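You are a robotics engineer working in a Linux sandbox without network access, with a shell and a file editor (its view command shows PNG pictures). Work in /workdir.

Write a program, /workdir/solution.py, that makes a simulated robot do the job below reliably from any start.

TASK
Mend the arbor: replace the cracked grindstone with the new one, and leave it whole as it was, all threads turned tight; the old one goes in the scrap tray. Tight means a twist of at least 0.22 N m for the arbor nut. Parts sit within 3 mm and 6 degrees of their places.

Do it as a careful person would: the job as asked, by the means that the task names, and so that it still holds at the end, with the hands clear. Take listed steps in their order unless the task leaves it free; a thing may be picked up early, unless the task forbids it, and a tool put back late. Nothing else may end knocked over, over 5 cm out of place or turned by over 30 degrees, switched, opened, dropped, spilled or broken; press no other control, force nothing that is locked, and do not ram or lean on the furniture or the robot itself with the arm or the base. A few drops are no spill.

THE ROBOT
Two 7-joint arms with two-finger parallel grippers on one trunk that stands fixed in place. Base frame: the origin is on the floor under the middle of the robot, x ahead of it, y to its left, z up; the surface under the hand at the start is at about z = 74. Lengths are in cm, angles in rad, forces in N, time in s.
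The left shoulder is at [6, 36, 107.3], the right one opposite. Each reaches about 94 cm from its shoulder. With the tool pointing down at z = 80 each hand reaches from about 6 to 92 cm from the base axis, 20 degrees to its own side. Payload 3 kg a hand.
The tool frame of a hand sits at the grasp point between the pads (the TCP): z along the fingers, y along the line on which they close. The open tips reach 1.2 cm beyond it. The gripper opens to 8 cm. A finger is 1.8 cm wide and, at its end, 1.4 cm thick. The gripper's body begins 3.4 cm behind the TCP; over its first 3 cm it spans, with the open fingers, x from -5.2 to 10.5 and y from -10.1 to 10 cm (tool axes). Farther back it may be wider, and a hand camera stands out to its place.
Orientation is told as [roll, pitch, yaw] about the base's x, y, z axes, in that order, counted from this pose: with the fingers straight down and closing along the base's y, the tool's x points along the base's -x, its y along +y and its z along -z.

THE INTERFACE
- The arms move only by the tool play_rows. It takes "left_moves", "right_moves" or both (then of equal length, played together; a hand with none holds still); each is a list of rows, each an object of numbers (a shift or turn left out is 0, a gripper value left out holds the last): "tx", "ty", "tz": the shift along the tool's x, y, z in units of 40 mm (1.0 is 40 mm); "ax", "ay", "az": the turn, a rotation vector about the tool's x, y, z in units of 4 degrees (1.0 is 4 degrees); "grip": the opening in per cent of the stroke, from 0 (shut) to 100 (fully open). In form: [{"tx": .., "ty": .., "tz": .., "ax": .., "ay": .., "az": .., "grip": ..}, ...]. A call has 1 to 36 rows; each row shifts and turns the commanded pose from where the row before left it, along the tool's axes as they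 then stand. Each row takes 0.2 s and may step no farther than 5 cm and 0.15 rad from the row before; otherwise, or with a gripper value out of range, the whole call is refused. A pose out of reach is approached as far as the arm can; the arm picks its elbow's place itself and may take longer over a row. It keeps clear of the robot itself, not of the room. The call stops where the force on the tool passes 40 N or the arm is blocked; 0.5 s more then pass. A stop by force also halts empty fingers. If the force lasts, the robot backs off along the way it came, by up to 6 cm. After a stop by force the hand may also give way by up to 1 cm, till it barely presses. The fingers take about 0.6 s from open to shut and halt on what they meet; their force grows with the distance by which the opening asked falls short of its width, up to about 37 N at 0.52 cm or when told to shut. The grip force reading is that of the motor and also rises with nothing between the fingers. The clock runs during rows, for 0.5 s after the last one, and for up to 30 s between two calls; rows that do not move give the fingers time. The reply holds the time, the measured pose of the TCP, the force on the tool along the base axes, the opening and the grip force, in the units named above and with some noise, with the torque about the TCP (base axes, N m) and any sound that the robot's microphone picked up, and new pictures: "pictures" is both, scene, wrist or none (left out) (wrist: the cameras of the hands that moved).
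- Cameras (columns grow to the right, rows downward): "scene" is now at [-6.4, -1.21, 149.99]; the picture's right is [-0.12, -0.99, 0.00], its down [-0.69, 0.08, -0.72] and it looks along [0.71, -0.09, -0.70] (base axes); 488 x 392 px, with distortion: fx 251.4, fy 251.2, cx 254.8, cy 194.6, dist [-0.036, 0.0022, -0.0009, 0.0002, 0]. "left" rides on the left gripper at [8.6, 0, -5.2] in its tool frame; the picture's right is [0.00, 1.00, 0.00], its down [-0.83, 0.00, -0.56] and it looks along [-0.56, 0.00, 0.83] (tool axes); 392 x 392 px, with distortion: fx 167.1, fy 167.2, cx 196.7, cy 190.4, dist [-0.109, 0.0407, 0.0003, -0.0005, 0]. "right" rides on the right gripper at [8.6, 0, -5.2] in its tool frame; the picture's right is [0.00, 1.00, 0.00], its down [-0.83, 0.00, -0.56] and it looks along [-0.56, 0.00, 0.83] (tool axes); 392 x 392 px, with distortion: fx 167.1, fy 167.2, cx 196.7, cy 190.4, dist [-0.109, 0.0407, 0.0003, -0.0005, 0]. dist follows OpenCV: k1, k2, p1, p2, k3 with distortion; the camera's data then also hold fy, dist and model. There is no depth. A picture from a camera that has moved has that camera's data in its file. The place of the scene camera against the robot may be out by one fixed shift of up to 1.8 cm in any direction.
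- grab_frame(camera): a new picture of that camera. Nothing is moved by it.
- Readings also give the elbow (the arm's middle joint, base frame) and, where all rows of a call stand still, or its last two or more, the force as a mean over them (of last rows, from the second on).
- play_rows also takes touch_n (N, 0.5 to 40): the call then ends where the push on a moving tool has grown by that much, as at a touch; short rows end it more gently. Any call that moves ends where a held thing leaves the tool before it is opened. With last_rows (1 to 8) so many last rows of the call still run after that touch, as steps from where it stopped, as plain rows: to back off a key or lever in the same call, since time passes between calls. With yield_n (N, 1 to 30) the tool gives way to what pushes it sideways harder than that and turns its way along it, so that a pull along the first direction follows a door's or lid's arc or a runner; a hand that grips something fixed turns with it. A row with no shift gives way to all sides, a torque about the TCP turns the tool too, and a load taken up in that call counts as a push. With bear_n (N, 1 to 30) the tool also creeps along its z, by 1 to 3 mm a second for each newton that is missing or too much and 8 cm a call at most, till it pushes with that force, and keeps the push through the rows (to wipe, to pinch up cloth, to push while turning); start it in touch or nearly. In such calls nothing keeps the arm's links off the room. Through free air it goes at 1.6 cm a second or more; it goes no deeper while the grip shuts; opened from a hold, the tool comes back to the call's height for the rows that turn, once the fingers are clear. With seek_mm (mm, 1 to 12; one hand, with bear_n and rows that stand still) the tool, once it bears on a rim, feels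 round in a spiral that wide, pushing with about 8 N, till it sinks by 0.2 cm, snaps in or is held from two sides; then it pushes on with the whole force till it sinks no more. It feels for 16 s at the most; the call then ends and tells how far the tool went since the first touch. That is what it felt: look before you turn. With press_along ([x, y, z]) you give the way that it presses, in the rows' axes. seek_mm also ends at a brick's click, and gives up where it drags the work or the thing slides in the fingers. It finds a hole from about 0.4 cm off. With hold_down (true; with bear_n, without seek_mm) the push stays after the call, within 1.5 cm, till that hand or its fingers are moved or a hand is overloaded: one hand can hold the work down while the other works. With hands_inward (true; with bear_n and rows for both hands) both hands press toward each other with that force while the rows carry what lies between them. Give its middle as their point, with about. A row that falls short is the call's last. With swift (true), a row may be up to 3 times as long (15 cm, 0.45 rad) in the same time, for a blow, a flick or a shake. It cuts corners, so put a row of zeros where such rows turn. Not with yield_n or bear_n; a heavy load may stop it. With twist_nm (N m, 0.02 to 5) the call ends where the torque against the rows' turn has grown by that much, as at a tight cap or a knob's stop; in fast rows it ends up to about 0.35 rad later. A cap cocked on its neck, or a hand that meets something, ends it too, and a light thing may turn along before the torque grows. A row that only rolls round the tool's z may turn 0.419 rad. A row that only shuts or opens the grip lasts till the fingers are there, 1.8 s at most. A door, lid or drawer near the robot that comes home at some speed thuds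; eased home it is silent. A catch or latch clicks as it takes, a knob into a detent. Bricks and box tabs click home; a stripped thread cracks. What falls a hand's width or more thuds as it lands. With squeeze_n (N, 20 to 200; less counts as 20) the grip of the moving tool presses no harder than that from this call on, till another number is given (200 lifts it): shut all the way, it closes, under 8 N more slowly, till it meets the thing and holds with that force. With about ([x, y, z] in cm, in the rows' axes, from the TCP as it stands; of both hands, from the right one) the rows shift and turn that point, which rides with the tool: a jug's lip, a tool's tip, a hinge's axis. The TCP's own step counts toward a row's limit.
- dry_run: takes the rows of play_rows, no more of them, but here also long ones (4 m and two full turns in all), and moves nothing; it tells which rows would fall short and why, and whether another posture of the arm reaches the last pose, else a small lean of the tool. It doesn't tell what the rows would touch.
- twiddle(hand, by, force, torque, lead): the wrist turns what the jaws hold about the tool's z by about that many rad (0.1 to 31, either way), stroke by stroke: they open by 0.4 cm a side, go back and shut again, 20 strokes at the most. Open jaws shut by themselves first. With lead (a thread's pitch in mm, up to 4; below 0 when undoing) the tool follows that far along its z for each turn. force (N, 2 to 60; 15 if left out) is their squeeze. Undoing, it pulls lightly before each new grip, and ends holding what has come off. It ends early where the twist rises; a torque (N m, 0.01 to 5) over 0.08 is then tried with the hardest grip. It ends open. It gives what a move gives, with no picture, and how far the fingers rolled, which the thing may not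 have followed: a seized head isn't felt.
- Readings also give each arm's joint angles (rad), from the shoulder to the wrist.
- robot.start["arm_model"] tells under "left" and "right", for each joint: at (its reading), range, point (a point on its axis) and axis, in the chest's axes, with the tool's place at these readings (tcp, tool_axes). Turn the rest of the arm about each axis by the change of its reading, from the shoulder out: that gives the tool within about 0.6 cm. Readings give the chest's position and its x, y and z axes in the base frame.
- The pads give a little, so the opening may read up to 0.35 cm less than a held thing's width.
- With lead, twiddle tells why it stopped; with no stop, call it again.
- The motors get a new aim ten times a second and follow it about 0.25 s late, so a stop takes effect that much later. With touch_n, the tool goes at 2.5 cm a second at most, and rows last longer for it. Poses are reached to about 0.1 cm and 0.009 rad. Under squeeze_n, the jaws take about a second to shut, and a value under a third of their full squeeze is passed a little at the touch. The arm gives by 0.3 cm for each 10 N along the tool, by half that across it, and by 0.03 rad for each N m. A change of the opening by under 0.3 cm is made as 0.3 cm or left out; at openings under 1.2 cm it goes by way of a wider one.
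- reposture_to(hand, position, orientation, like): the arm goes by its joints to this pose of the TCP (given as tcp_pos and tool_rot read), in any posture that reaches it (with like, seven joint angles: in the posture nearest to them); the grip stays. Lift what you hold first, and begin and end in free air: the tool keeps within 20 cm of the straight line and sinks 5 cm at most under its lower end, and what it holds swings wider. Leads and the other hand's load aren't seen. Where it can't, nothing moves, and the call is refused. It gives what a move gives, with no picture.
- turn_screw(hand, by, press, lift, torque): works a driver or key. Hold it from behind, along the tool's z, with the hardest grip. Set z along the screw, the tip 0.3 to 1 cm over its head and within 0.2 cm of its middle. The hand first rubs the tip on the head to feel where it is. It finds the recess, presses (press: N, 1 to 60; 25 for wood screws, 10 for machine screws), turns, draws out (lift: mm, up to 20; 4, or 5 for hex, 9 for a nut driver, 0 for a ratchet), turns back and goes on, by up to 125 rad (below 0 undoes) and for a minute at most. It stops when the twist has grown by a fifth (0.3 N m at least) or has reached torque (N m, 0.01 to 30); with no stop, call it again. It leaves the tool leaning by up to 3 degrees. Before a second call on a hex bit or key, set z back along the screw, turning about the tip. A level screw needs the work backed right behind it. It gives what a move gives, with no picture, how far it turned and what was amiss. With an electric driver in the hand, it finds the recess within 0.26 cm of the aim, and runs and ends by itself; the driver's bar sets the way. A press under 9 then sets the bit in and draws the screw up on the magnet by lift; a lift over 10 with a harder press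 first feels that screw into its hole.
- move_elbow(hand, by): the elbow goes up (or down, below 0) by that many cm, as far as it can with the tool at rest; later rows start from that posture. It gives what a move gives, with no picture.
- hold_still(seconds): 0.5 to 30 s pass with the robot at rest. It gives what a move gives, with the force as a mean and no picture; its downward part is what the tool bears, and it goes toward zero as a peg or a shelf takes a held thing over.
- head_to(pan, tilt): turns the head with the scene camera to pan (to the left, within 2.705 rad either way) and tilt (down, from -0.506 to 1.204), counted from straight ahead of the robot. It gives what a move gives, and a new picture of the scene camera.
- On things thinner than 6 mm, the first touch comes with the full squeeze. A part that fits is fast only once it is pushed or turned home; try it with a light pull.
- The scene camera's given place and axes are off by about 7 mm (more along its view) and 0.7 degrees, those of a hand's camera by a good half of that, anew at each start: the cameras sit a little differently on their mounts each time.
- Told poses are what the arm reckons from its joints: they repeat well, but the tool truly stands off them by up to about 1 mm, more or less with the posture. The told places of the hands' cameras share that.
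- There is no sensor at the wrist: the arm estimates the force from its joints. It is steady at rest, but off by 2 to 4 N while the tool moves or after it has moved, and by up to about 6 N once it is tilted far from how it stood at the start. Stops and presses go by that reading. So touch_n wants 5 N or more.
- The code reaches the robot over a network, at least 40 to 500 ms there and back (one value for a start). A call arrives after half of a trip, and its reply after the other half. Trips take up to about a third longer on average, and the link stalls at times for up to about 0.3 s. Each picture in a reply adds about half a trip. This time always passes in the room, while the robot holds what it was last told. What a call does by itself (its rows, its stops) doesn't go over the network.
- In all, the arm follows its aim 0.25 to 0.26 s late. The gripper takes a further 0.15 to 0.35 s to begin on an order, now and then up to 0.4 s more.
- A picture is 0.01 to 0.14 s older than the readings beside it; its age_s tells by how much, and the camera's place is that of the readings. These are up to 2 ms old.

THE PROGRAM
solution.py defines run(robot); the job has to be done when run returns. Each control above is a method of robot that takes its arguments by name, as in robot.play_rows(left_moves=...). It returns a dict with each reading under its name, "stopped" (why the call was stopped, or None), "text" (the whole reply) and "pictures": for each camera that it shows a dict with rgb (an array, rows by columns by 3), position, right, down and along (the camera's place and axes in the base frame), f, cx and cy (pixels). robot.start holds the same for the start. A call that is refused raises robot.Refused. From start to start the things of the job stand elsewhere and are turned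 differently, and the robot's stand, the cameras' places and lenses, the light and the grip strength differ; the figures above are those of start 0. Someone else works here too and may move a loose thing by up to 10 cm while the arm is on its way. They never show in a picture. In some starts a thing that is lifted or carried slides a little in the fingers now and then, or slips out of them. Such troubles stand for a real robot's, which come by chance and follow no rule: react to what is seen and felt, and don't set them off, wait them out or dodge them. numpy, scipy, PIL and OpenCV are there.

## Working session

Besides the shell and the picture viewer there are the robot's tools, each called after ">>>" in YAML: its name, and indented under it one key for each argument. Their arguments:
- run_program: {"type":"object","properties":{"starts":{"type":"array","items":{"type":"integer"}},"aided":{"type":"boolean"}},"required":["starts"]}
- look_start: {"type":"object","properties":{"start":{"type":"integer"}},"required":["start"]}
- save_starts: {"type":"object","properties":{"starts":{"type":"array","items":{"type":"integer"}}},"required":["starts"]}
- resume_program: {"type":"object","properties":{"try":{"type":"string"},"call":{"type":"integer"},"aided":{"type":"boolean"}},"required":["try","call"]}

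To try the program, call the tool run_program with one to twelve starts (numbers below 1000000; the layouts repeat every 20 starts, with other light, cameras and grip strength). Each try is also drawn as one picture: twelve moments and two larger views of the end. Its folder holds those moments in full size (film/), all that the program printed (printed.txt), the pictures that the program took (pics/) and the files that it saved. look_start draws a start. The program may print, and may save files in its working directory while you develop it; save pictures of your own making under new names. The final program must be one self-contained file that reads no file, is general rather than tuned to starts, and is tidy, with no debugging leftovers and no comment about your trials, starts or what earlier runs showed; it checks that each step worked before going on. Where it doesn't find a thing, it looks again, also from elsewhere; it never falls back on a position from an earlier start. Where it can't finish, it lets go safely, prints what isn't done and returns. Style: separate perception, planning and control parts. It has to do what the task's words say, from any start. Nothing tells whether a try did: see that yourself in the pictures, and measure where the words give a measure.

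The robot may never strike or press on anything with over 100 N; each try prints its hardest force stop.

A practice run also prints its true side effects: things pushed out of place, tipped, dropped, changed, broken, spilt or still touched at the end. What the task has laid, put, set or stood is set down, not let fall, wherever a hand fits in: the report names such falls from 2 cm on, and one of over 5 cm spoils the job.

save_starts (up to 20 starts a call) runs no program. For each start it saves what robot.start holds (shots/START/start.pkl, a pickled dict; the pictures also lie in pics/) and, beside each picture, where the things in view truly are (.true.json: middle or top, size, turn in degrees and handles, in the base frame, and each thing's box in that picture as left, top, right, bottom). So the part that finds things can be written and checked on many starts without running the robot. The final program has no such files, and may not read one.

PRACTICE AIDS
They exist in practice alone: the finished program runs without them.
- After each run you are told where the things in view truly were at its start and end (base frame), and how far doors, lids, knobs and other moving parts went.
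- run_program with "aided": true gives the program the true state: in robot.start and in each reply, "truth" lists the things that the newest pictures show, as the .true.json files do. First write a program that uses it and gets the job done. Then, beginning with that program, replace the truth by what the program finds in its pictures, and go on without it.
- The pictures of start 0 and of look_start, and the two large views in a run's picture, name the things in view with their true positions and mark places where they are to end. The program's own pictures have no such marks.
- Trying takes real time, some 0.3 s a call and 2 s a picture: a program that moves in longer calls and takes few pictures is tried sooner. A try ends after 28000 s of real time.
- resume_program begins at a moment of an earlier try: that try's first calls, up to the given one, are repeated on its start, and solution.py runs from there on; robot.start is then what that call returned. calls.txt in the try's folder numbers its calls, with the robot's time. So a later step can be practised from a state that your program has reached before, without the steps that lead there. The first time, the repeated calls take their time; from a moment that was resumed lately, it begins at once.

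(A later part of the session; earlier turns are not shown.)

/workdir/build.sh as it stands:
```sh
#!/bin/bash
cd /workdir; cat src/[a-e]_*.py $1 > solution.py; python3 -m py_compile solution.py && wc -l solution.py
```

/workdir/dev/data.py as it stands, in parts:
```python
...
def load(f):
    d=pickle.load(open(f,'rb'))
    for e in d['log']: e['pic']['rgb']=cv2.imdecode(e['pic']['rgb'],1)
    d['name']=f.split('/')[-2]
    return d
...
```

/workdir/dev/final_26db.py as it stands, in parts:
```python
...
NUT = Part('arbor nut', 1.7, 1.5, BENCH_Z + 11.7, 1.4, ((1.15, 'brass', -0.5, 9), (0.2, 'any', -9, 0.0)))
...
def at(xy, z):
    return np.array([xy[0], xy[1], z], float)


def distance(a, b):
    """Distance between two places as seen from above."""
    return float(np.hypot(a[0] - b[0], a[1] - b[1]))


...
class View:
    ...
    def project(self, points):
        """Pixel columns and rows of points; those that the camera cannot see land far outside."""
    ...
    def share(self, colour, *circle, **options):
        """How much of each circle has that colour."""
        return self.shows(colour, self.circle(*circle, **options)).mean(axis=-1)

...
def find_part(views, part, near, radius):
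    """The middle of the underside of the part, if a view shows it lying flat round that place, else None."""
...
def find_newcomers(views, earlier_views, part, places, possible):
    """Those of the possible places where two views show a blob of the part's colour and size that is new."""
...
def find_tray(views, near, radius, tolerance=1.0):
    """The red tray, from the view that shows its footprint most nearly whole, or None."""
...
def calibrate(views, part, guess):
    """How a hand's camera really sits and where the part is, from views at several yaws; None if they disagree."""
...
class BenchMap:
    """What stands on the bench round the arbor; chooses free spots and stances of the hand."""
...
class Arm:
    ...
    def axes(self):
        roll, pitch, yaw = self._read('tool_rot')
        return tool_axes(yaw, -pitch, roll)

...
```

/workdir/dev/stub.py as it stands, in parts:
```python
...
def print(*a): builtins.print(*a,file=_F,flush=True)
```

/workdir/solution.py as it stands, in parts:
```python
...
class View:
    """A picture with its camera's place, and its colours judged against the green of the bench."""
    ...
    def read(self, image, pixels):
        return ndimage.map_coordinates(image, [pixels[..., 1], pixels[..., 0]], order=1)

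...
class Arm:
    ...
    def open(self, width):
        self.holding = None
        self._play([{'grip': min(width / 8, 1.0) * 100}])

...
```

View /workdir/view/s114.png

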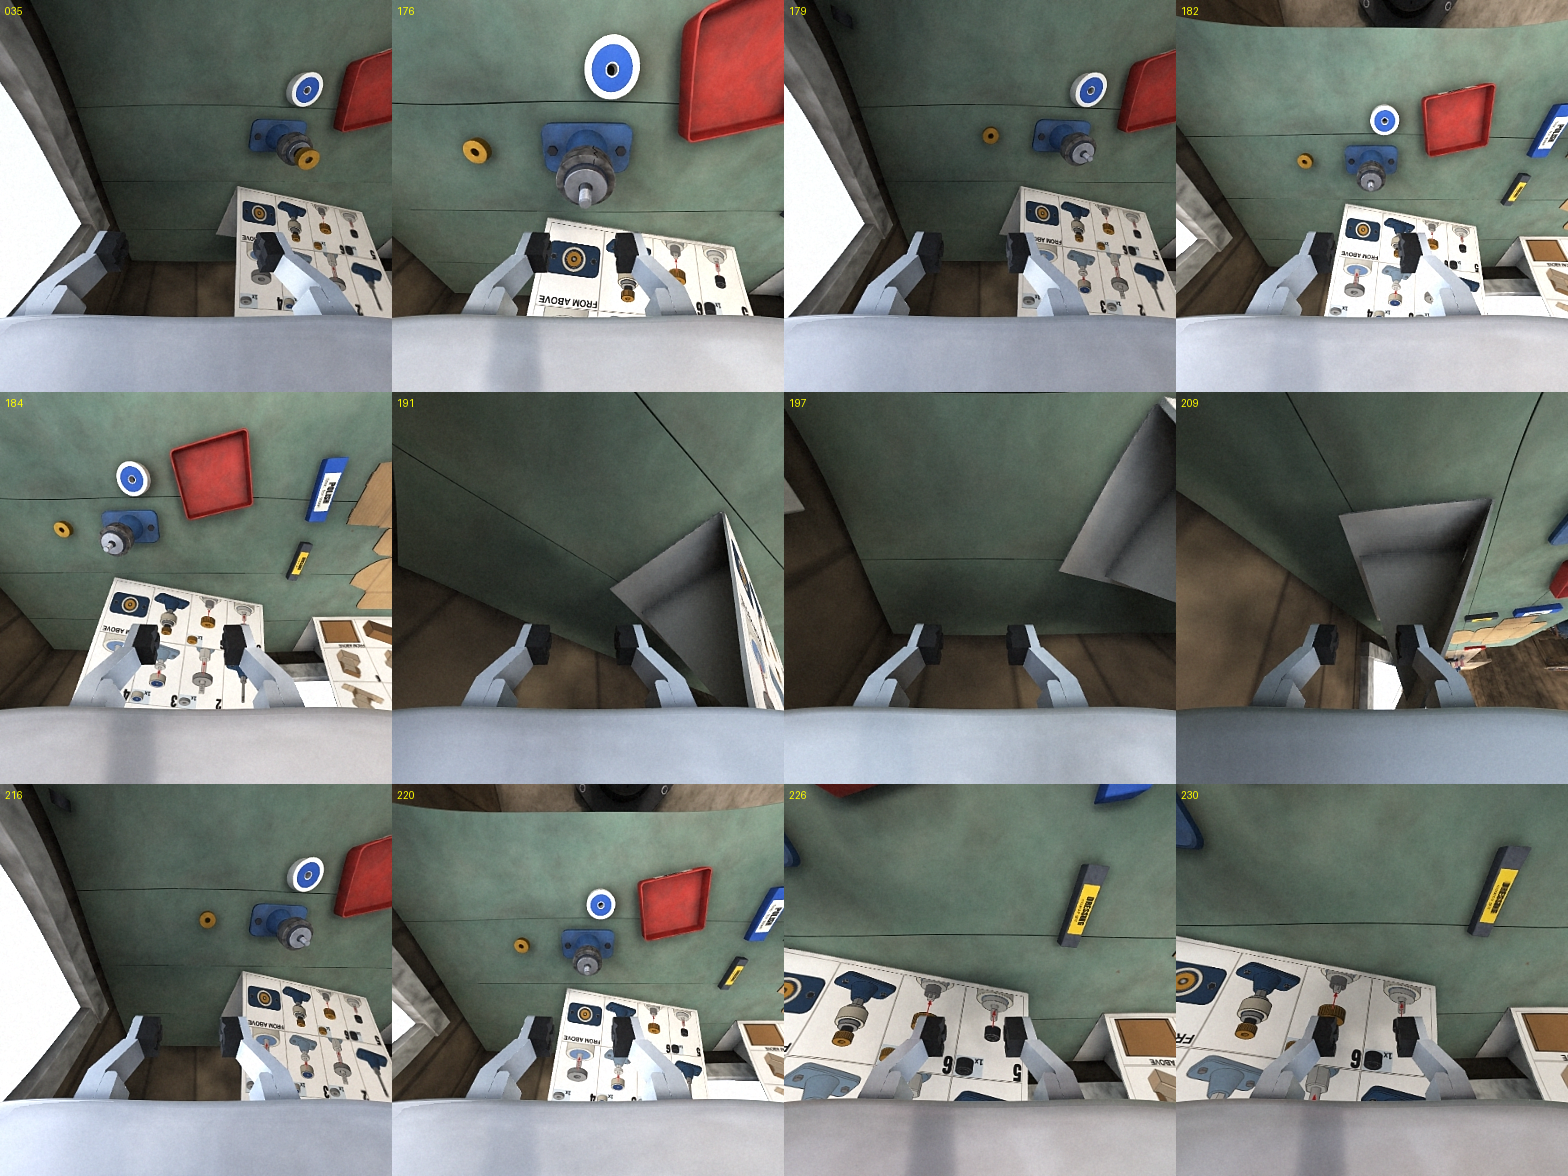

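>>> run_program:
  starts: [114]
  aided: true

```text
start 114: the program ran to its end; ended at 881 s after 395 calls; force stops 0; side effects: none; picture: runs/050_start114/film.png
truly, at the start (base frame, cm): new grindstone middle [47.3, -13.4, 75.2], turned -152.0 degrees; steel flange middle [56.5, -16.0, 83.8], turned -90.0 degrees; spacer sleeve middle [56.5, -16.0, 85.0], turned -90.0 degrees; arbor nut middle [56.5, -16.0, 86.4], turned -90.0 degrees; cracked grindstone middle [56.5, -16.0, 82.1], turned -90.0 degrees; arbor tray top [47.3, 1.4, 74.4], turned -76.0 degrees; dressing stick middle [64.5, 23.5, 74.8], turned -4.0 degrees; polish bar middle [49.0, 23.5, 74.8], turned 3.0 degrees; leaflet middle [83.7, -4.9, 87.3], turned -103.0 degrees; scrap tray middle [47.3, 1.4, 75.5], turned -76.0 degrees; brown mailer right inner wall middle [49.7, 35.6, 74.1], turned to 0.0 degrees (shut 90.0, open 0.0); brown mailer right wall top middle [49.7, 39.5, 74.1], turned to 0.0 degrees (shut 90.0, open 0.0); brown mailer right back ear middle [59.1, 44.9, 74.1], turned to 0.0 degrees (shut 90.0, open 0.0); brown mailer right outer wall middle [49.7, 43.5, 74.1], turned to -0.0 degrees (shut 90.0, open 0.0); brown mailer right lid wing middle [68.7, 45.6, 74.1], turned to 0.0 degrees (shut 90.0, open 0.0)
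truly, at the end (base frame, cm): new grindstone middle [56.4, -16.0, 82.1], turned -129.0 degrees; steel flange middle [56.5, -16.0, 83.8], turned -90.0 degrees; spacer sleeve middle [56.5, -16.0, 85.0], turned -91.0 degrees; arbor nut middle [56.5, -16.0, 86.4], turned -147.0 degrees; cracked grindstone middle [47.4, 1.4, 75.6], turned -118.0 degrees; arbor tray top [47.3, 1.4, 74.4], turned -76.0 degrees; brown mailer right front ear middle [40.3, 44.9, 74.1], turned to -0.0 degrees (shut 90.0, open 0.0); brown mailer right wall top middle [49.7, 39.5, 74.1], turned to 0.0 degrees (shut 90.0, open 0.0); brown mailer right inner wall middle [49.7, 35.6, 74.1], turned to 0.0 degrees (shut 90.0, open 0.0); brown mailer right outer wall middle [49.7, 43.5, 74.1], turned to -0.0 degrees (shut 90.0, open 0.0); polish bar middle [49.0, 23.5, 74.8], turned 3.0 degrees; brown mailer right back ear middle [59.1, 44.9, 74.1], turned to 0.0 degrees (shut 90.0, open 0.0); brown mailer front wall middle [40.2, 57.0, 74.1], turned to -0.0 degrees (shut 90.0, open 0.0); brown mailer middle [49.7, 57.0, 74.1], turned -90.0 degrees; brown mailer back wall middle [59.3, 57.0, 74.1], turned to -0.0 degrees (shut 90.0, open 0.0); dressing stick middle [64.5, 23.5, 74.8], turned -4.0 degrees
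truly, parts that move: brown mailer right inner wall turns from 90 (shut) to 0 (open) degrees: 0 at the start, 0 to 0 on the way, 0 at the end; brown mailer right wall top turns from 90 (shut) to 0 (open) degrees: 0 at the start, 0 to 0 on the way, 0 at the end; brown mailer right back ear turns from 90 (shut) to 0 (open) degrees: 0 at the start, 0 to 0 on the way, 0 at the end; brown mailer right outer wall turns from 90 (shut) to 0 (open) degrees: -0 at the start, -0 to -0 on the way, -0 at the end; brown mailer right lid wing turns from 90 (shut) to 0 (open) degrees: 0 at the start, 0 to 0 on the way, 0 at the end; brown mailer right front ear turns from 90 (shut) to 0 (open) degrees: -0 at the start, -0 to -0 on the way, -0 at the end; brown mailer front wall turns from 90 (shut) to 0 (open) degrees: -0 at the start, -0 to -0 on the way, -0 at the end; brown mailer back wall turns from 90 (shut) to 0 (open) degrees: -0 at the start, -0 to -0 on the way, -0 at the end
The arbor is mended.
```

```bash
cd /workdir; ls dev; grep -c "!! slip" runs/050_start114/notes.txt; ls runs/*/log.pkl | cut -d/ -f2 | cut -d_ -f1 | uniq -c | tr '\n' ';'; echo; grep -c "fit_pose" runs/*/notes.txt | grep -v ":0" | tr '\n' ' '; echo; grep -h "newcomers\|fit_pose\|close_on\|search_for\|##" runs/036_start28/notes.txt | head -40 | cut -c1-170
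```

```text
chroma.py
crops.py
data.py
drop.py
e1.py
e10.py
e2.py
e3.py
e4.py
e5.py
e6.py
e7.py
e8.py
e9.py
far.py
final_26db.py
final_3b0d.py
geo.py
inject.py
kin.py
last.sh
lib0.py
lib1.py
lib2.py
maps.py
mont.py
p1.py
p2.py
p3.py
p4.py
p5.py
p6.py
pose.py
show.py
sill.py
spots.py
stub.py
sum.sh
t1.py
t2.py
t3.py
tf.py
ti.py
trace.py
tw.py
tw2.py
twist.py
twist2.py
0
      1 017;      8 018;      2 024;      2 026;      2 027;      2 028;      6 030;      6 031;      6 032;      6 033;     12 034;      6 036;     12 037;      1 041;      1 042;      1 050;
runs/031_start22/notes.txt:2 runs/031_start26/notes.txt:18 runs/031_start28/notes.txt:1 runs/031_start31/notes.txt:4 runs/032_start21/notes.txt:9 runs/032_start22/notes.txt:7 runs/032_start28/notes.txt:20 runs/032_start30/notes.txt:13 runs/032_start31/notes.txt:9 runs/032_start36/notes.txt:9 runs/033_start32/notes.txt:1 runs/036_start21/notes.txt:6 runs/036_start22/notes.txt:12 runs/036_start28/notes.txt:33 runs/036_start31/notes.txt:6 runs/036_start36/notes.txt:17 runs/036_start59/notes.txt:11 runs/042_start12/notes.txt:3 
119 ## DROP arbor nut at [-9.17  4.2 ]
132    fit_pose arbor nut [70.61 -7.55 74.  ] -> [[70.86 -7.55 74.88],[-0.01 -0.02  1.  ]]
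132 ## truth [] rel [-5.64  3.43] Stance[70.86 -7.55 75.73] yaw -0.1 lean 0.42 open 4.8 room 0.9
138    close_on arbor nut False gap 3.32 -> True
177 ## DROP spacer sleeve at [-8.03  3.62]
180 ## truth []
180 > search_for right spacer sleeve
186    newcomers [[69.0, -7.0]]
197    fit_pose spacer sleeve [69.01 -7.   74.77] -> [[68.46 -7.32 75.28],[ 0.95 -0.15  0.26]]
197 ## truth [] rel [-8.04  3.65] Stance[69.05 -7.38 75.58] yaw -0.1 lean 0.00 open 3.6 room 0.2
203    close_on spacer sleeve False gap 2.11 -> True
266 ## DROP steel flange at [-1.45  0.31]
273    close_on steel flange True gap 0.97 -> False
276 ## truth []
276 > search_for right steel flange
281    newcomers [[68.5, -24.5], [68.0, -10.0]]
292    fit_pose steel flange [ 68.01 -10.    75.33] -> [[ 68.03 -10.14  75.94],[ 1.   -0.04  0.03]]
292 ## truth [] rel [-8.47  0.83] Stance[ 68.63 -10.14  76.24] yaw 0.0 lean 0.00 open 5.2 room 0.2
297    close_on steel flange False gap 0.00 -> False
300 ## truth []
300 > search_for right steel flange
305    newcomers [[68.5, -24.5], [68.0, -9.5]]
316    fit_pose steel flange [68.01 -9.5  75.33] -> [[68.17 -9.23 75.95],[ 0.99 -0.    0.12]]
316 ## truth [] rel [-8.32  1.74] Stance[68.77 -9.29 76.25] yaw -0.1 lean 0.00 open 5.2 room 0.1
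322    close_on steel flange False gap 0.00 -> False
325 ## truth []
325 > search_for right steel flange
332    newcomers [[68.5, -24.5], [68.5, -10.0]]
343    fit_pose steel flange [ 68.51 -10.    75.33] -> [[68.1  -9.17 75.99],[ 1.   -0.02  0.07]]
343 ## truth [] rel [-8.4  1.8] Stance[68.69 -9.23 76.29] yaw -0.1 lean 0.00 open 5.2 room 0.0
349    close_on steel flange False gap 3.73 -> True
390 ## DROP cracked grindstone at [-3.67 -4.62]
397    close_on cracked grindstone True gap 0.97 -> False
441 ## DROP new grindstone at [-1.26 -1.38]
448    close_on new grindstone True gap 0.97 -> False
451 ## truth []
451 > search_for right new grindstone
456    newcomers [[70.5, -32.5], [62.0, -3.5], [68.5, -24.0], [65.5, -15.0], [61.5, -12.0]]
467    fit_pose new grindstone [ 65.51 -15.    75.96] -> [[ 63.51 -14.07  75.71],[-0.17 -0.01  0.99]]
467 ## truth [] rel [-12.98  -3.1 ] Stance[ 63.51 -14.07  76.01] yaw 1.2 lean 0.00 open 7.0 room 1.0
```

```bash
cd /workdir; for f in dev/fault*.py dev/drop*.py dev/inject*.py; do [ -f $f ] && echo "--- $f" && cat $f; done | head -120
```

```text
--- dev/drop.py


# ---- dev trace (logging only) ----
import pickle, sys, builtins, time, traceback
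LOG=[]; _F=open('notes.txt','w'); np.set_printoptions(suppress=True,precision=2,linewidth=200)
CALLS=[0]
def note(*a): builtins.print(CALLS[0],*a,file=_F,flush=True)
def _short(x):
    if isinstance(x,Part): return x.name
    if isinstance(x,Arm): return x.side
    if isinstance(x,View): return 'view'
    if isinstance(x,(list,tuple)): return '['+','.join(_short(y) for y in x)+']'
    if isinstance(x,(float,np.floating)): return '%.2f'%x
    if isinstance(x,Tray): return 'Tray%s%s'%(x.centre,x.size)
    if callable(x): return 'fn'
    return str(x)
def _wrap(f,name,skip=0,enter=False):
    def g(*a,**k):
        if enter: note('>',name,*map(_short,a[skip:]))
        try: r=f(*a,**k)
        except Exception as e:
            if isinstance(e,(Slipped,Trouble)) and not getattr(e,'told',0):
                e.told=1; note('!!',type(e).__name__,e,'in',name,[(A.side,A.position,A.gap,A.reading['stopped']) for A in (JOB.right,JOB.left)])
            raise
        if not enter: note('  ',name,*map(_short,a[skip:]),'->',_short(r))
        return r
    return g
for n in ('find_part','find_arbor','find_tray','calibrate','is_bare','felt_centre'): globals()[n]=_wrap(globals()[n],n,1)
for n in ('carry','search','tighten','scrap','survey'): setattr(Job,n,_wrap(getattr(Job,n),n,1,True))
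for n in ('hover','lift_off','pick_up','lay','put_on','unscrew'): setattr(Job,n,_wrap(getattr(Job,n),n,1))
for n in ('lower','seek'): setattr(Arm,n,_wrap(getattr(Arm,n),n,1))
BenchMap.best_yaw=(lambda f:lambda s,h,side,tcp,o:(lambda y:(note('   yaw %.1f gap %.1f'%(y,s.clearance(h,tcp,y,o))),y)[1])(f(s,h,side,tcp,o)))(BenchMap.best_yaw)
_look=Arm.look
def look(self):
    v=_look(self); q=dict(v.picture); q['rgb']=cv2.imencode('.png',q['rgb'])[1]; f=sys._getframe(1)
    LOG.append(dict(pic=q,truth=self.reading.get('truth'),tag=f.f_code.co_name,part=getattr(f.f_locals.get('part'),'name',None),side=self.side,tcp=self.position,axes=self.axes,gap=self.gap,holding=self.holding and self.holding.name,t=self.reading['t'],mount=self.mount,call=CALLS[0]))
    return v
Arm.look=look
_take=Arm._take_reading
def take(self,r):
    CALLS[0]+=1
    if r['stopped'] and 'touch' not in r['stopped']: note('   STOP',r['stopped'][:90],r[self.side+'_tcp_pos'])
    if 'heard' in r['text']: note('   ',[x for x in r['text'].split('\n') if 'heard' in x])
    ELBOW[0]=min(ELBOW[0],r['right_elbow'][1])
    _take(self,r)
ELBOW=[0]
Arm._take_reading=take
_open=Arm.open
def open_(self,w):
    m=self._read('moment')[2]; r=_open(self,w); n=sys._getframe(1).f_code.co_name
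    if n=='tighten': note('   twist %.2f moment %.2f z %.2f'%(r,m-self._read('moment')[2],self.position[2]))
    if n=='put_on': note('   rel',self.position-at(JOB.axis,0))
    return r
Arm.open=open_
_fit=fit_outline
def fit_outline(*a):
    r=_fit(*a)
    if sys._getframe(1).f_code.co_name=='tighten': note('   nut seen',r)
    return r
_init=Job.__init__
def init(self,robot):
    global JOB; JOB=self; _init(self,robot)
Job.__init__=init
_run=run
def run(robot):
    try: _run(robot)
    finally:
        note('END',JOB.right.reading['t'],'elbow',ELBOW,'cpu',time.process_time()); pickle.dump(dict(log=LOG,axis=JOB.axis),open('log.pkl','wb'))

def truth_of(job,part,A):
    def f(r): return [t for t in r['truth'] if t['name']==part.name and not (part==FLANGE and abs(t['centre'][2]-80.45)<0.12 and t['tilt']<1)]
    A.look(); t=f(A.reading) or f(job.robot.grab_frame(camera='scene'))
    for off in ((-6,0),(-6,-18),(-6,15),(8,0)):
        if not t: job.look_from(A,job.axis+off); t=f(A.reading)
    return t[0] if t else None
def drop(job,A,part,ang,d):
    A.travel(job.axis,TRAVEL_Z,0.0)
    way=A.aim_axes.T@np.array([np.cos(ang),np.sin(ang),0]); n=int(d//2)+1
    rows=[dict(zip(('tx','ty','tz'),map(float,way*s/4))) for s in [d/n]*n+[1.5]]
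    rows[-1]['grip']=100
    A.holding=None; A._play(rows); A._aim_at_measured(); A.wait(2.5)
def recover(job,A,part):
    for k in range(4):
        t=truth_of(job,part,A)
        if t is None or t['centre'][2]<70 or not within_reach('right',t['centre']): note('LOST',t); return False
        c=np.array(t['centre']); note('REST' if k==0 else 'THEN',part.name,c-at(job.axis,74),'tilt',t['tilt'],'yaw',t['yaw'])
        if distance(c,job.axis)<0.5:
            A.travel(job.axis,TRAVEL_Z,0.0); A.open(opening_for(part)); A.lower(c[2]-part.height/2+part.grip); A.close_on(part); A.rise(TRAVEL_Z); return True
        H=job.heights(part)
        flat=t['tilt']<3
        if not flat or c[2]>74.2+part.height/2 or k==0:
            ys=[y for y in (-1.0,1.0,0.0) if job.map.clearance(H,at(c,TRAVEL_Z),y,5)>1] or [job.map.best_yaw(H,'right',at(c,TRAVEL_Z),5)]
            for y in (ys if not flat or c[2]>74.2+part.height/2 else ys[-1:]):
                A.travel(c,TRAVEL_Z,y); A.open(8); A.look(); LOG[-1]['tag']='tumble'; LOG[-1]['part']=part.name
        if t['tilt']>80:
            phi=np.radians(t['yaw'])+np.pi/2; a=np.array([np.cos(phi),np.sin(phi),0]); best=None
            for s in (1,-1):
              for q in np.arange(-4,5)*np.pi/2:
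                y=phi+q
                if abs(y)>1.6: continue
                half=0.9 if round(q/(np.pi/2))%2==0 else 1.4
                p0=c-s*a*(part.height/2+half+0.6); p0[2]=c[2]+part.radius*0.62+1.2; p1=p0+s*a*(0.6+part.radius*1.3)
                g=min(job.map.clearance(H,p,y,0) for p in (p0,p1))
                if best is None or min(g,2)-0.2*abs(y)>best[0]: best=(min(g,2)-0.2*abs(y),y,p0,p1)
            _,y,p0,p1=best; note('  topple',best)
            A.travel(p0,TRAVEL_Z,y); A.open(0); A.lower(p0[2]); A.move(p1,step=0.25,touch_n=10); A.rise(p0[2]+6)
            continue
        tcp=at(c,max(c[2]+part.grip-part.height/2,75.4)); y=job.map.best_yaw(H,'right',tcp,opening_for(part))
        A.travel(c,TRAVEL_Z,y); A.open(opening_for(part)); A.lower(tcp[2]); ok=A.close_on(part); note('  grip',ok,A.gap)
        A.rise(TRAVEL_Z)
        if ok and flat: return True
        if A.squeezes:
            spot=job.map.free_spot(H,part,('right',),job.axis); A.travel(spot,TRAVEL_Z,0.0); A.lower(74+part.grip+1,overshoot=1.5)
        A.open(opening_for(part)); A.rise(TRAVEL_Z)
    return False
def run(robot):
    job=Job(robot); A=job.right; rng=np.random.default_rng(int(robot.start['right_tcp_pos'][0]*100))
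    try:
        job.locate_arbor(); job.survey()
```

```bash
cd /workdir; ./build.sh >/dev/null; cat dev/inject.py | head -50; cat > dev/ds.py <<'E'
import sys,re,pickle,glob,json; sys.path.insert(0,'/workdir')
import numpy as np, cv2
import solution as S
P={p.name:p for p in (S.NUT,S.SLEEVE,S.FLANGE,S.OLD_STONE,S.NEW_STONE)}
def view(e):
    q=dict(e['pic']); q['rgb']=cv2.imdecode(q['rgb'],1); return S.View(q,e['mount'])
def nums(s): return [float(x) for x in re.findall(r'-?\d+\.?\d*',s)]
def fits():
    out=[]
    for d in sorted(glob.glob('/workdir/runs/03[236]_*')+glob.glob('/workdir/runs/042_*')):
        try: L=pickle.load(open(d+'/log.pkl','rb'))
        except Exception: continue
        lines=open(d+'/notes.txt').read().split('\n')
        for i,l in enumerate(lines):
            m=re.match(r'(\d+) +fit_pose ([a-z ]+) \[([^\]]*)\] -> (.*)',l)
            if not m: continue
            n=int(m[1]); es=[]
            for e in reversed([e for e in L['log'] if e['call']<=n]):
                if e['tag'] not in('look','look_at') or len(es)==5 or (es and es[-1]['call']-e['call']>9): break
                es.append(e)
            sc=[nums(x)[1] for x in lines[max(i-1,0):i] if ' de ' in x]
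            res=None if m[4]=='None' else np.array(nums(m[4])).reshape(2,3)
            after=[x for x in lines[i+1:i+14] if 'close_on' in x][:1]
            out.append(dict(run=d[-11:],call=n,part=P[m[2]],guess=np.array(nums(m[3])),es=es[::-1],score=sc and sc[0],res=res,after=after and after[0][-16:],axis=L['axis']))
    return out
if __name__=='__main__':
    F=fits(); print(len(F))
    for i,f in enumerate(F): print(i,f['run'],f['call'],f['part'].name[-8:],len(f['es']),f['score'],(f['guess'][:2]-f['axis']).round(0),f['res'] is not None,f['after'] if f['res'] is not None else '')
E
python3 dev/ds.py | awk 'NR==1 || /True|False +gap|True +gap/' | cut -c1-90 | head -90
```

```text
# ---- dev: injected drops ----
import zlib
RNG=None; DROPS={}
def truth_of(A,name):
    return [(t['centre'],t['tilt']) for t in A.reading.get('truth') or [] if t['name']==name and not (name=='steel flange' and abs(t['centre'][2]-80.45)<0.12 and t['tilt']<1)]
_carry=Job.carry
def carry(self,arm,part,deliver):
    global RNG
    if RNG is None: RNG=np.random.default_rng(zlib.crc32(self.robot.start['pictures']['right']['rgb'].tobytes()))
    left=[1 if arm is self.right else 0]
    def dropper(arm,part):
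        if not left[0]: return deliver(arm,part)
        left[0]-=1
        u=RNG.random(); a=RNG.uniform(np.pi/2-0.3,3*np.pi/2+0.3); way=np.array([np.cos(a),np.sin(a)])
        if u<NEAR: xy=self.axis+way*RNG.uniform(0.8,7.5)
        else:
            way=self.map.tray.centre-self.axis; d=np.linalg.norm(way); xy=self.axis+way/d*(d-RNG.uniform(4,9))
        xy=into_reach('right',xy,1.0)
        self.travel(arm,xy)
        arm.holding=None; arm._play([{'grip':min(100,(2*part.radius+1.5)/8*100)}]); arm._play([{'grip':0}])
        note('## DROP',part.name,'at',xy-self.axis)
        raise Slipped
    r=_carry(self,arm,part,dropper)
    return r
Job.carry=carry
NEAR=0.75
_ret=Job.retrieve
def ret(self,arm,part,middle,axis):
    note('## truth',truth_of(arm,part.name),'rel',middle[:2]-self.axis,_short(self.map.grip(arm.side,part,middle,axis))); return _ret(self,arm,part,middle,axis)
Job.retrieve=ret
_sf=Job.search_for
def sf(self,arm,part):
    note('## truth',truth_of(arm,part.name)); return _sf(self,arm,part)
Job.search_for=sf
156
0 032_start21 142 rbor nut 5 1.6 [-7.  0.] True gap 3.33 -> True
1 032_start21 214 r sleeve 5 1.18 [-4. 21.] True gap 1.70 -> True
2 032_start21 258 r sleeve 5 1.35 [ -8. -24.] True ap 0.00 -> False
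3 032_start21 285 r sleeve 5 1.29 [-16. -24.] True ap 0.00 -> False
4 032_start21 312 r sleeve 5 1.28 [-16. -25.] True ap 0.00 -> False
5 032_start21 339 r sleeve 5 1.29 [-16. -25.] True ap 0.00 -> False
6 032_start21 367 r sleeve 5 1.29 [-16. -24.] True ap 0.00 -> False
7 032_start21 395 r sleeve 5 1.27 [-16. -24.] True ap 0.00 -> False
8 032_start21 422 r sleeve 5 1.31 [-16. -24.] True []
9 032_start22 150 rbor nut 5 1.6 [-3. 17.] True gap 3.34 -> True
10 032_start22 214 r sleeve 5 1.3 [-6.  0.] True gap 2.12 -> True
11 032_start22 331 indstone 5 1.28 [-6.  6.] True ap 0.00 -> False
12 032_start22 362 indstone 5 1.3 [-6.  6.] True ap 0.00 -> False
13 032_start22 393 indstone 5 1.29 [-6.  6.] True ap 0.00 -> False
14 032_start22 424 indstone 5 1.3 [-6.  6.] True ap 0.00 -> False
15 032_start22 454 indstone 5 1.31 [-6.  6.] True ap 0.00 -> False
16 032_start28 175 r sleeve 5 1.14 [-8.  3.] True gap 2.43 -> True
17 032_start28 215 r sleeve 5 1.03 [ -9. -13.] True ap 0.00 -> False
30 032_start28 391 r sleeve 5 1.23 [18.  0.] True []
35 032_start28 531 r sleeve 5 1.1 [ 31. -15.] True []
36 032_start30 148 rbor nut 5 1.65 [-12.  15.] True gap 3.34 -> True
37 032_start30 220 r sleeve 5 1.35 [-6. -4.] True gap 2.07 -> True
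38 032_start30 297 l flange 4 0.94 [ 24. -21.] True ap 0.00 -> False
49 032_start31 149 rbor nut 5 1.35 [ 5. 13.] True gap 3.47 -> True
50 032_start31 222 r sleeve 4 1.45 [ 7. 19.] True gap 2.11 -> True
51 032_start31 297 l flange 5 1.66 [-15.   3.] True gap 3.70 -> True
52 032_start31 529 r sleeve 5 1.4 [-3. -8.] True gap 2.14 -> True
53 032_start31 619 rbor nut 4 1.65 [  9. -33.] True ap 0.00 -> False
54 032_start31 658 rbor nut 4 1.65 [  9. -34.] True ap 0.00 -> False
55 032_start31 694 rbor nut 4 1.65 [  9. -34.] True ap 0.00 -> False
56 032_start31 731 rbor nut 4 1.65 [  9. -34.] True ap 0.00 -> False
57 032_start31 768 rbor nut 4 1.64 [  9. -34.] True ap 0.00 -> False
58 032_start36 141 rbor nut 5 1.57 [-7.  2.] True gap 3.35 -> True
59 032_start36 202 r sleeve 5 1.33 [ 1. 10.] True gap 2.10 -> True
60 032_start36 232 r sleeve 5 1.32 [14.  1.] True ap 0.00 -> False
62 032_start36 277 r sleeve 5 1.29 [14.  1.] True gap 1.98 -> True
63 032_start36 430 indstone 5 1.48 [ 0. 21.] True ap 0.00 -> False
64 032_start36 448 indstone 5 1.47 [ 0. 21.] True gap 5.88 -> True
65 032_start36 486 indstone 5 1.44 [-11. -21.] True gap 5.85 -> True
66 032_start36 520 indstone 5 1.44 [-11. -21.] True gap 5.85 -> True
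67 033_start32 137 rbor nut 5 1.31 [-7. -8.] True gap 3.35 -> True
68 036_start21 142 rbor nut 5 1.61 [-6. -0.] True gap 3.33 -> True
69 036_start21 247 l flange 5 1.86 [-4. -4.] True ap 0.00 -> False
70 036_start21 371 indstone 5 1.51 [  3. -15.] True gap 2.52 -> True
71 036_start21 412 indstone 5 1.65 [-12.  -9.] True gap 5.62 -> True
72 036_start21 537 r sleeve 5 1.27 [-10.   7.] True gap 1.41 -> True
73 036_start21 576 r sleeve 5 1.4 [-12. -11.] True gap 2.11 -> True
74 036_start22 182 r sleeve 5 1.36 [-6.  2.] True gap 2.11 -> True
75 036_start22 248 l flange 5 1.63 [-7. -0.] True gap 3.67 -> True
76 036_start22 402 l flange 5 1.66 [-7. 10.] True ap 0.00 -> False
77 036_start22 423 l flange 5 1.66 [-7. 10.] True ap 0.00 -> False
78 036_start22 443 l flange 5 1.63 [-7. 10.] True ap 0.00 -> False
79 036_start22 463 l flange 5 1.65 [-7. 11.] True ap 0.00 -> False
80 036_start22 483 l flange 5 1.66 [-7. 10.] True ap 0.00 -> False
81 036_start22 503 l flange 5 1.65 [-7. 10.] True ap 0.00 -> False
82 036_start22 523 l flange 5 1.62 [-7. 10.] True ap 0.00 -> False
83 036_start22 543 l flange 5 1.65 [-7. 10.] True ap 0.00 -> False
84 036_start22 563 l flange 5 1.67 [-7. 11.] True ap 0.00 -> False
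85 036_start22 583 l flange 5 1.68 [-7. 11.] True ap 0.00 -> False
86 036_start28 132 rbor nut 5 1.56 [-6.  3.] True gap 3.32 -> True
87 036_start28 197 r sleeve 5 1.07 [-7.  4.] True gap 2.11 -> True
88 036_start28 292 l flange 5 1.18 [-8.  1.] True ap 0.00 -> False
89 036_start28 316 l flange 5 1.16 [-8.  1.] True ap 0.00 -> False
90 036_start28 343 l flange 5 1.2 [-8.  1.] True gap 3.73 -> True
91 036_start28 467 indstone 5 1.35 [-11.  -4.] True gap 5.54 -> True
92 036_start28 603 r sleeve 5 0.9 [-16.   8.] True ap 0.00 -> False
93 036_start28 632 r sleeve 5 0.92 [-16.   9.] True ap 0.00 -> False
95 036_start28 671 r sleeve 5 0.93 [-16.   9.] True ap 0.00 -> False
97 036_start28 710 r sleeve 5 0.92 [-16.   9.] True ap 0.00 -> False
99 036_start28 749 r sleeve 5 0.95 [-16.   9.] True ap 0.00 -> False
109 036_start28 894 r sleeve 5 1.22 [18. -0.] True []
110 036_start28 932 r sleeve 5 1.01 [-16.   7.] True ap 0.00 -> False
113 036_start28 1038 r sleeve 5 0.86 [-15.   5.] True ap 0.00 -> False
116 036_start28 1145 r sleeve 5 0.95 [-15.   5.] True ap 0.00 -> False
118 036_start28 1205 r sleeve 5 0.86 [ 7. -5.] True []
119 036_start31 149 rbor nut 5 1.64 [ 5. 17.] True gap 3.34 -> True
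120 036_start31 220 r sleeve 4 1.34 [ 7. 17.] True gap 2.11 -> True
121 036_start31 299 l flange 5 1.69 [-16.   4.] True gap 3.71 -> True
122 036_start31 473 l flange 5 1.71 [-1.  8.] True ap 0.00 -> False
123 036_start31 494 l flange 5 1.7 [0. 8.] True gap 3.73 -> True
124 036_start31 616 rbor nut 5 1.61 [ -0. -24.] True gap 3.34 -> True
125 036_start36 143 rbor nut 5 1.68 [-4.  5.] True gap 3.48 -> True
126 036_start36 202 r sleeve 5 1.33 [ 1. 10.] True gap 2.10 -> True
127 036_start36 282 l flange 5 1.66 [-6.  4.] True gap 3.67 -> True
128 036_start36 396 indstone 5 1.67 [ 2. 12.] True gap 5.53 -> True
129 036_start36 464 l flange 5 1.79 [ 1. -7.] True gap 3.73 -> True
131 036_start36 550 r sleeve 5 0.88 [ 1. 22.] True ap 0.00 -> False
142 036_start59 142 rbor nut 5 1.48 [-1.  8.] True gap 3.36 -> True
143 036_start59 213 r sleeve 5 1.53 [-20.   2.] True gap 2.12 -> True
```

```bash
cd /workdir; cat > dev/ds2.py <<'E'
from ds import *
F=fits()
tiles=[]
def ground(v,part,mid):
    size=np.hypot(part.radius,part.height/2)
    return float(v.share('ground',mid,size+0.4,24,v.axes[:,2]))
for i,f in enumerate(F):
    if f['res'] is None: continue
    vs=[view(e) for e in f['es']]; g=[ground(v,f['part'],f['res'][0]) for v in vs]
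    f['g']=np.median(g)
    if f['g']<0.62 or f['score']<1.15:
        v=vs[0]; c=v.project(f['res'][0]).astype(int); im=np.pad(v.picture['rgb'],((60,60),(60,60),(0,0)))
        c=np.clip(c,0,391); t=cv2.resize(im[c[1]:c[1]+120,c[0]:c[0]+120],(168,168)).copy()
        cv2.drawMarker(t,(84,84),(255,0,255),cv2.MARKER_CROSS,6)
        cv2.putText(t,'%d %s s%.2f g%.2f'%(i,f['part'].name[-5:],f['score'],f['g']),(2,12),0,0.4,(255,255,0)); tiles.append(t)
print(len(tiles), sorted(round(f['g'],2) for f in F if 'g' in f))
while len(tiles)%8: tiles.append(np.zeros_like(tiles[0]))
cv2.imwrite('/workdir/view/fits.png',np.vstack([np.hstack(tiles[i:i+8]) for i in range(0,len(tiles),8)])[...,::-1])
E
cd dev; python3 ds2.py
```

```text
20 [np.float64(0.22), np.float64(0.23), np.float64(0.33), np.float64(0.34), np.float64(0.4), np.float64(0.41), np.float64(0.45), np.float64(0.46), np.float64(0.46), np.float64(0.46), np.float64(0.46), np.float64(0.47), np.float64(0.48), np.float64(0.49), np.float64(0.51), np.float64(0.62), np.float64(0.62), np.float64(0.62), np.float64(0.66), np.float64(0.67), np.float64(0.67), np.float64(0.67), np.float64(0.68), np.float64(0.69), np.float64(0.71), np.float64(0.71), np.float64(0.74), np.float64(0.74), np.float64(0.75), np.float64(0.75), np.float64(0.75), np.float64(0.79), np.float64(0.79), np.float64(0.79), np.float64(0.79), np.float64(0.79), np.float64(0.79), np.float64(0.79), np.float64(0.8), np.float64(0.8), np.float64(0.81), np.float64(0.81), np.float64(0.83), np.float64(0.83), np.float64(0.83), np.float64(0.85), np.float64(0.86), np.float64(0.86), np.float64(0.86), np.float64(0.87), np.float64(0.87), np.float64(0.88), np.float64(0.89), np.float64(0.89), np.float64(0.91), np.float64(0.93), np.float64(0.93), np.float64(0.93), np.float64(0.93), np.float64(0.94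), np.float64(0.94), np.float64(0.95), np.float64(0.95), np.float64(0.95), np.float64(0.96), np.float64(0.96), np.float64(0.98), np.float64(0.99), np.float64(1.0), np.float64(1.0), np.float64(1.0), np.float64(1.0), np.float64(1.0), np.float64(1.0), np.float64(1.0), np.float64(1.0), np.float64(1.0), np.float64(1.0), np.float64(1.0), np.float64(1.0), np.float64(1.0), np.float64(1.0), np.float64(1.0), np.float64(1.0), np.float64(1.0), np.float64(1.0), np.float64(1.0), np.float64(1.0), np.float64(1.0), np.float64(1.0), np.float64(1.0), np.float64(1.0)]
```

View /workdir/view/fits.png

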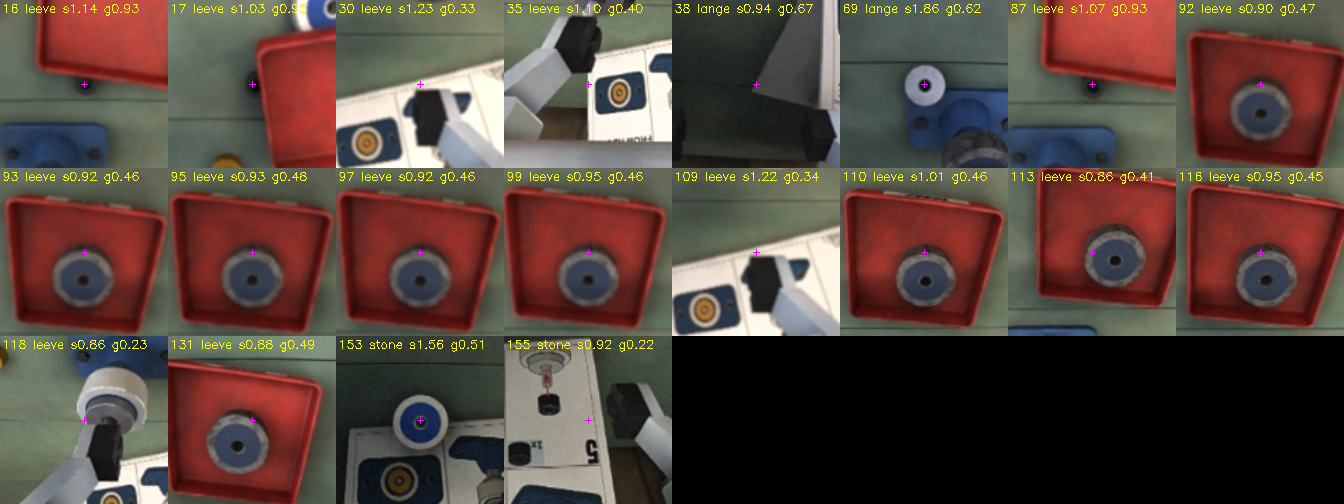

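```bash
cd /workdir; cat > dev/ds3.py <<'E'
from ds import *
import importlib
def searches():
    out=[]; F=fits()
    for d in sorted(glob.glob('/workdir/runs/03[26]_*')+glob.glob('/workdir/runs/042_*')):
        L=pickle.load(open(d+'/log.pkl','rb')); lines=open(d+'/notes.txt').read().split('\n')
        s0=[int(l.split()[0]) for l in lines if '> survey' in l][0]
        s1=[int(l.split()[0]) for l in lines if '> carry' in l or '##' in l][0]
        first=[e for e in L['log'] if s0<e['call']<=s1 and e['tag']=='look_from']
        marks=[(int(l.split()[0]),l) for l in lines if '> search_for' in l or '> retrieve' in l or '!! Trouble' in l or 'END' in l]
        for (a,l),(b,l2) in zip(marks,marks[1:]):
            if 'search_for right' not in l: continue
            part=P[l.split('right ')[1].strip()]
            es=[e for e in L['log'] if a<e['call']<=b and e['tag']=='look_from']
            true=np.array(nums(l2.split(part.name)[1])[:2]) if '> retrieve' in l2 else None
            out.append(dict(run=d[-11:],call=a,part=part,first=first,es=es,true=true,axis=L['axis']))
    # start 114
    def ent(n):
        d=json.load(open(f'/workdir/runs/049_start114/pics/{n}_right.json')); d['rgb']=cv2.imencode('.png',cv2.imread(f'/workdir/runs/049_start114/pics/{n}_right.png')[...,::-1])[1]; return dict(pic=d,mount=None)
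    cal=[view(ent(n)) for n in ('015','017','020','023','025','028','030')]
    mount,place=S.calibrate(cal,S.NUT,S.at((56,-16.5),S.NUT.seat))
    g=lambda ns:[dict(ent(n),mount=mount) for n in ns]
    out.append(dict(run='049_114',call=179,part=S.SLEEVE,first=g(('035','037','040')),es=g(('179','182','184')),true=None,axis=place[:2]))
    out.append(dict(run='049_114',call=216,part=S.SLEEVE,first=g(('035','037','040')),es=g(('216','220')),true=None,axis=place[:2]))
    return out
if __name__=='__main__':
    maps={}; seen=set()
    for s in searches():
        key=(s['run'],s['part'].name,None if s['true'] is None else tuple((s['true']/3).round()))
        if key in seen and s['run']!='049_114' or len(s['es'])<2: continue
        seen.add(key)
        if s['run'] not in maps:
            fv=[view(e) for e in s['first']]; st=S.find_part(fv,S.NEW_STONE,S.at(s['axis'],74),45); tr=S.find_tray(fv,s['axis'],55)
            maps[s['run']]=fv,S.BenchMap(s['axis'],fv,tr,{S.NEW_STONE:st},set())
        fv,M=maps[s['run']]; vs=[view(e) for e in s['es']]
        b=S.find_newcomers(vs,fv,s['part'],M.cells,M.known)
        rank=[i for i,x in enumerate(b) if s['true'] is not None and S.distance(x,s['true'])<2.6]
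        print(s['run'],s['call'],s['part'].name[-6:],len(vs),'true',None if s['true'] is None else (s['true']-s['axis']).round().tolist(),'rank',rank[:1],'n',len(b),[tuple(int(round(y)) for y in x[:2]-s['axis']) for x in b] if not rank or rank[0]>0 else '')
E
cd dev; python3 ds3.py | cut -c1-170
```

```text
032_start21 191 sleeve 2 true [-4.0, 20.0] rank [0] n 1 
032_start21 238 sleeve 2 true [-8.0, -23.0] rank [0] n 2 
032_start21 267 sleeve 2 true [-16.0, -24.0] rank [0] n 3 
032_start21 321 sleeve 2 true [-16.0, -23.0] rank [0] n 5 
032_start22 131 or nut 2 true [-4.0, 17.0] rank [0] n 1 
032_start28 157 sleeve 2 true [-8.0, 4.0] rank [0] n 1 
032_start28 199 sleeve 2 true [-10.0, -13.0] rank [0] n 1 
032_start28 225 sleeve 6 true [17.0, 2.0] rank [4] n 8 [(-7, 0), (-9, -13), (7, -4), (8, 0), (18, 0), (-12, -2), (2, -10), (6, 6)]
032_start30 131 or nut 2 true [-12.0, 14.0] rank [0] n 1 
032_start30 276 flange 3 true [26.0, -19.0] rank [1] n 2 [(-12, 10), (24, -21)]
032_start30 305 flange 8 true None rank [] n 8 [(-12, 10), (28, -20), (8, 0), (7, -6), (6, 6), (-24, 30), (-1, 1), (0, -4)]
032_start31 131 or nut 2 true [4.0, 13.0] rank [0] n 1 
032_start31 206 sleeve 2 true [6.0, 19.0] rank [0] n 2 
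032_start31 281 flange 2 true [-15.0, 3.0] rank [0] n 2 
032_start31 513 sleeve 2 true [-3.0, -8.0] rank [0] n 3 
032_start31 591 or nut 2 true [9.0, -34.0] rank [0] n 1 
032_start36 212 sleeve 2 true [15.0, 1.0] rank [0] n 1 
036_start21 353 dstone 2 true [3.0, -15.0] rank [2] n 4 [(-4, 16), (-3, -28), (4, -15), (-8, -22)]
036_start21 395 dstone 2 true [-12.0, -8.0] rank [2] n 5 [(-4, 16), (-3, -28), (-12, -9), (-8, -22), (14, -43)]
036_start21 520 sleeve 2 true [-10.0, 7.0] rank [0] n 4 
036_start21 558 sleeve 2 true [-12.0, -11.0] rank [0] n 3 
036_start28 180 sleeve 2 true [-8.0, 4.0] rank [0] n 1 
036_start28 276 flange 2 true [-8.0, 1.0] rank [1] n 2 [(-8, -14), (-8, 1)]
036_start28 451 dstone 2 true [-13.0, -3.0] rank [3] n 5 [(-6, -22), (-15, 7), (-8, -14), (-11, -4), (-16, -1)]
036_start28 587 sleeve 2 true [-17.0, 7.0] rank [1] n 2 [(-14, 6), (-16, 8)]
036_start28 757 sleeve 6 true [17.0, 2.0] rank [3] n 8 [(-12, 9), (-12, 6), (9, -7), (18, 0), (6, 6), (8, 0), (23, 38), (20, 36)]
036_start31 131 or nut 2 true [5.0, 17.0] rank [0] n 1 
036_start31 205 sleeve 2 true [7.0, 17.0] rank [0] n 2 
036_start31 282 flange 2 true [-16.0, 4.0] rank [0] n 2 
036_start31 595 or nut 2 true [-1.0, -24.0] rank [0] n 1 
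036_start36 519 sleeve 2 true [-1.0, 20.0] rank [] n 3 [(3, 18), (1, 22), (-5, -42)]
036_start36 559 sleeve 8 true None rank [] n 8 [(0, 19), (30, -27), (4, 18), (-5, -41), (-2, 0), (6, -6), (6, 6), (8, 0)]
036_start59 197 sleeve 2 true [-20.0, 2.0] rank [0] n 1 
036_start59 373 dstone 8 true None rank [] n 8 [(-6, 16), (-12, -18), (-24, 28), (-12, -8), (0, -4), (0, 3), (26, -19), (30, 34)]
042_start12 127 dstone 4 true [28.0, 15.0] rank [3] n 8 [(10, -40), (2, -4), (10, -36), (30, 17), (-24, 21), (18, -41), (-24, -2), (-24, 2)]
049_114 179 sleeve 3 true None rank [] n 1 [(26, -14)]
049_114 216 sleeve 2 true None rank [] n 1 [(24, 36)]
```

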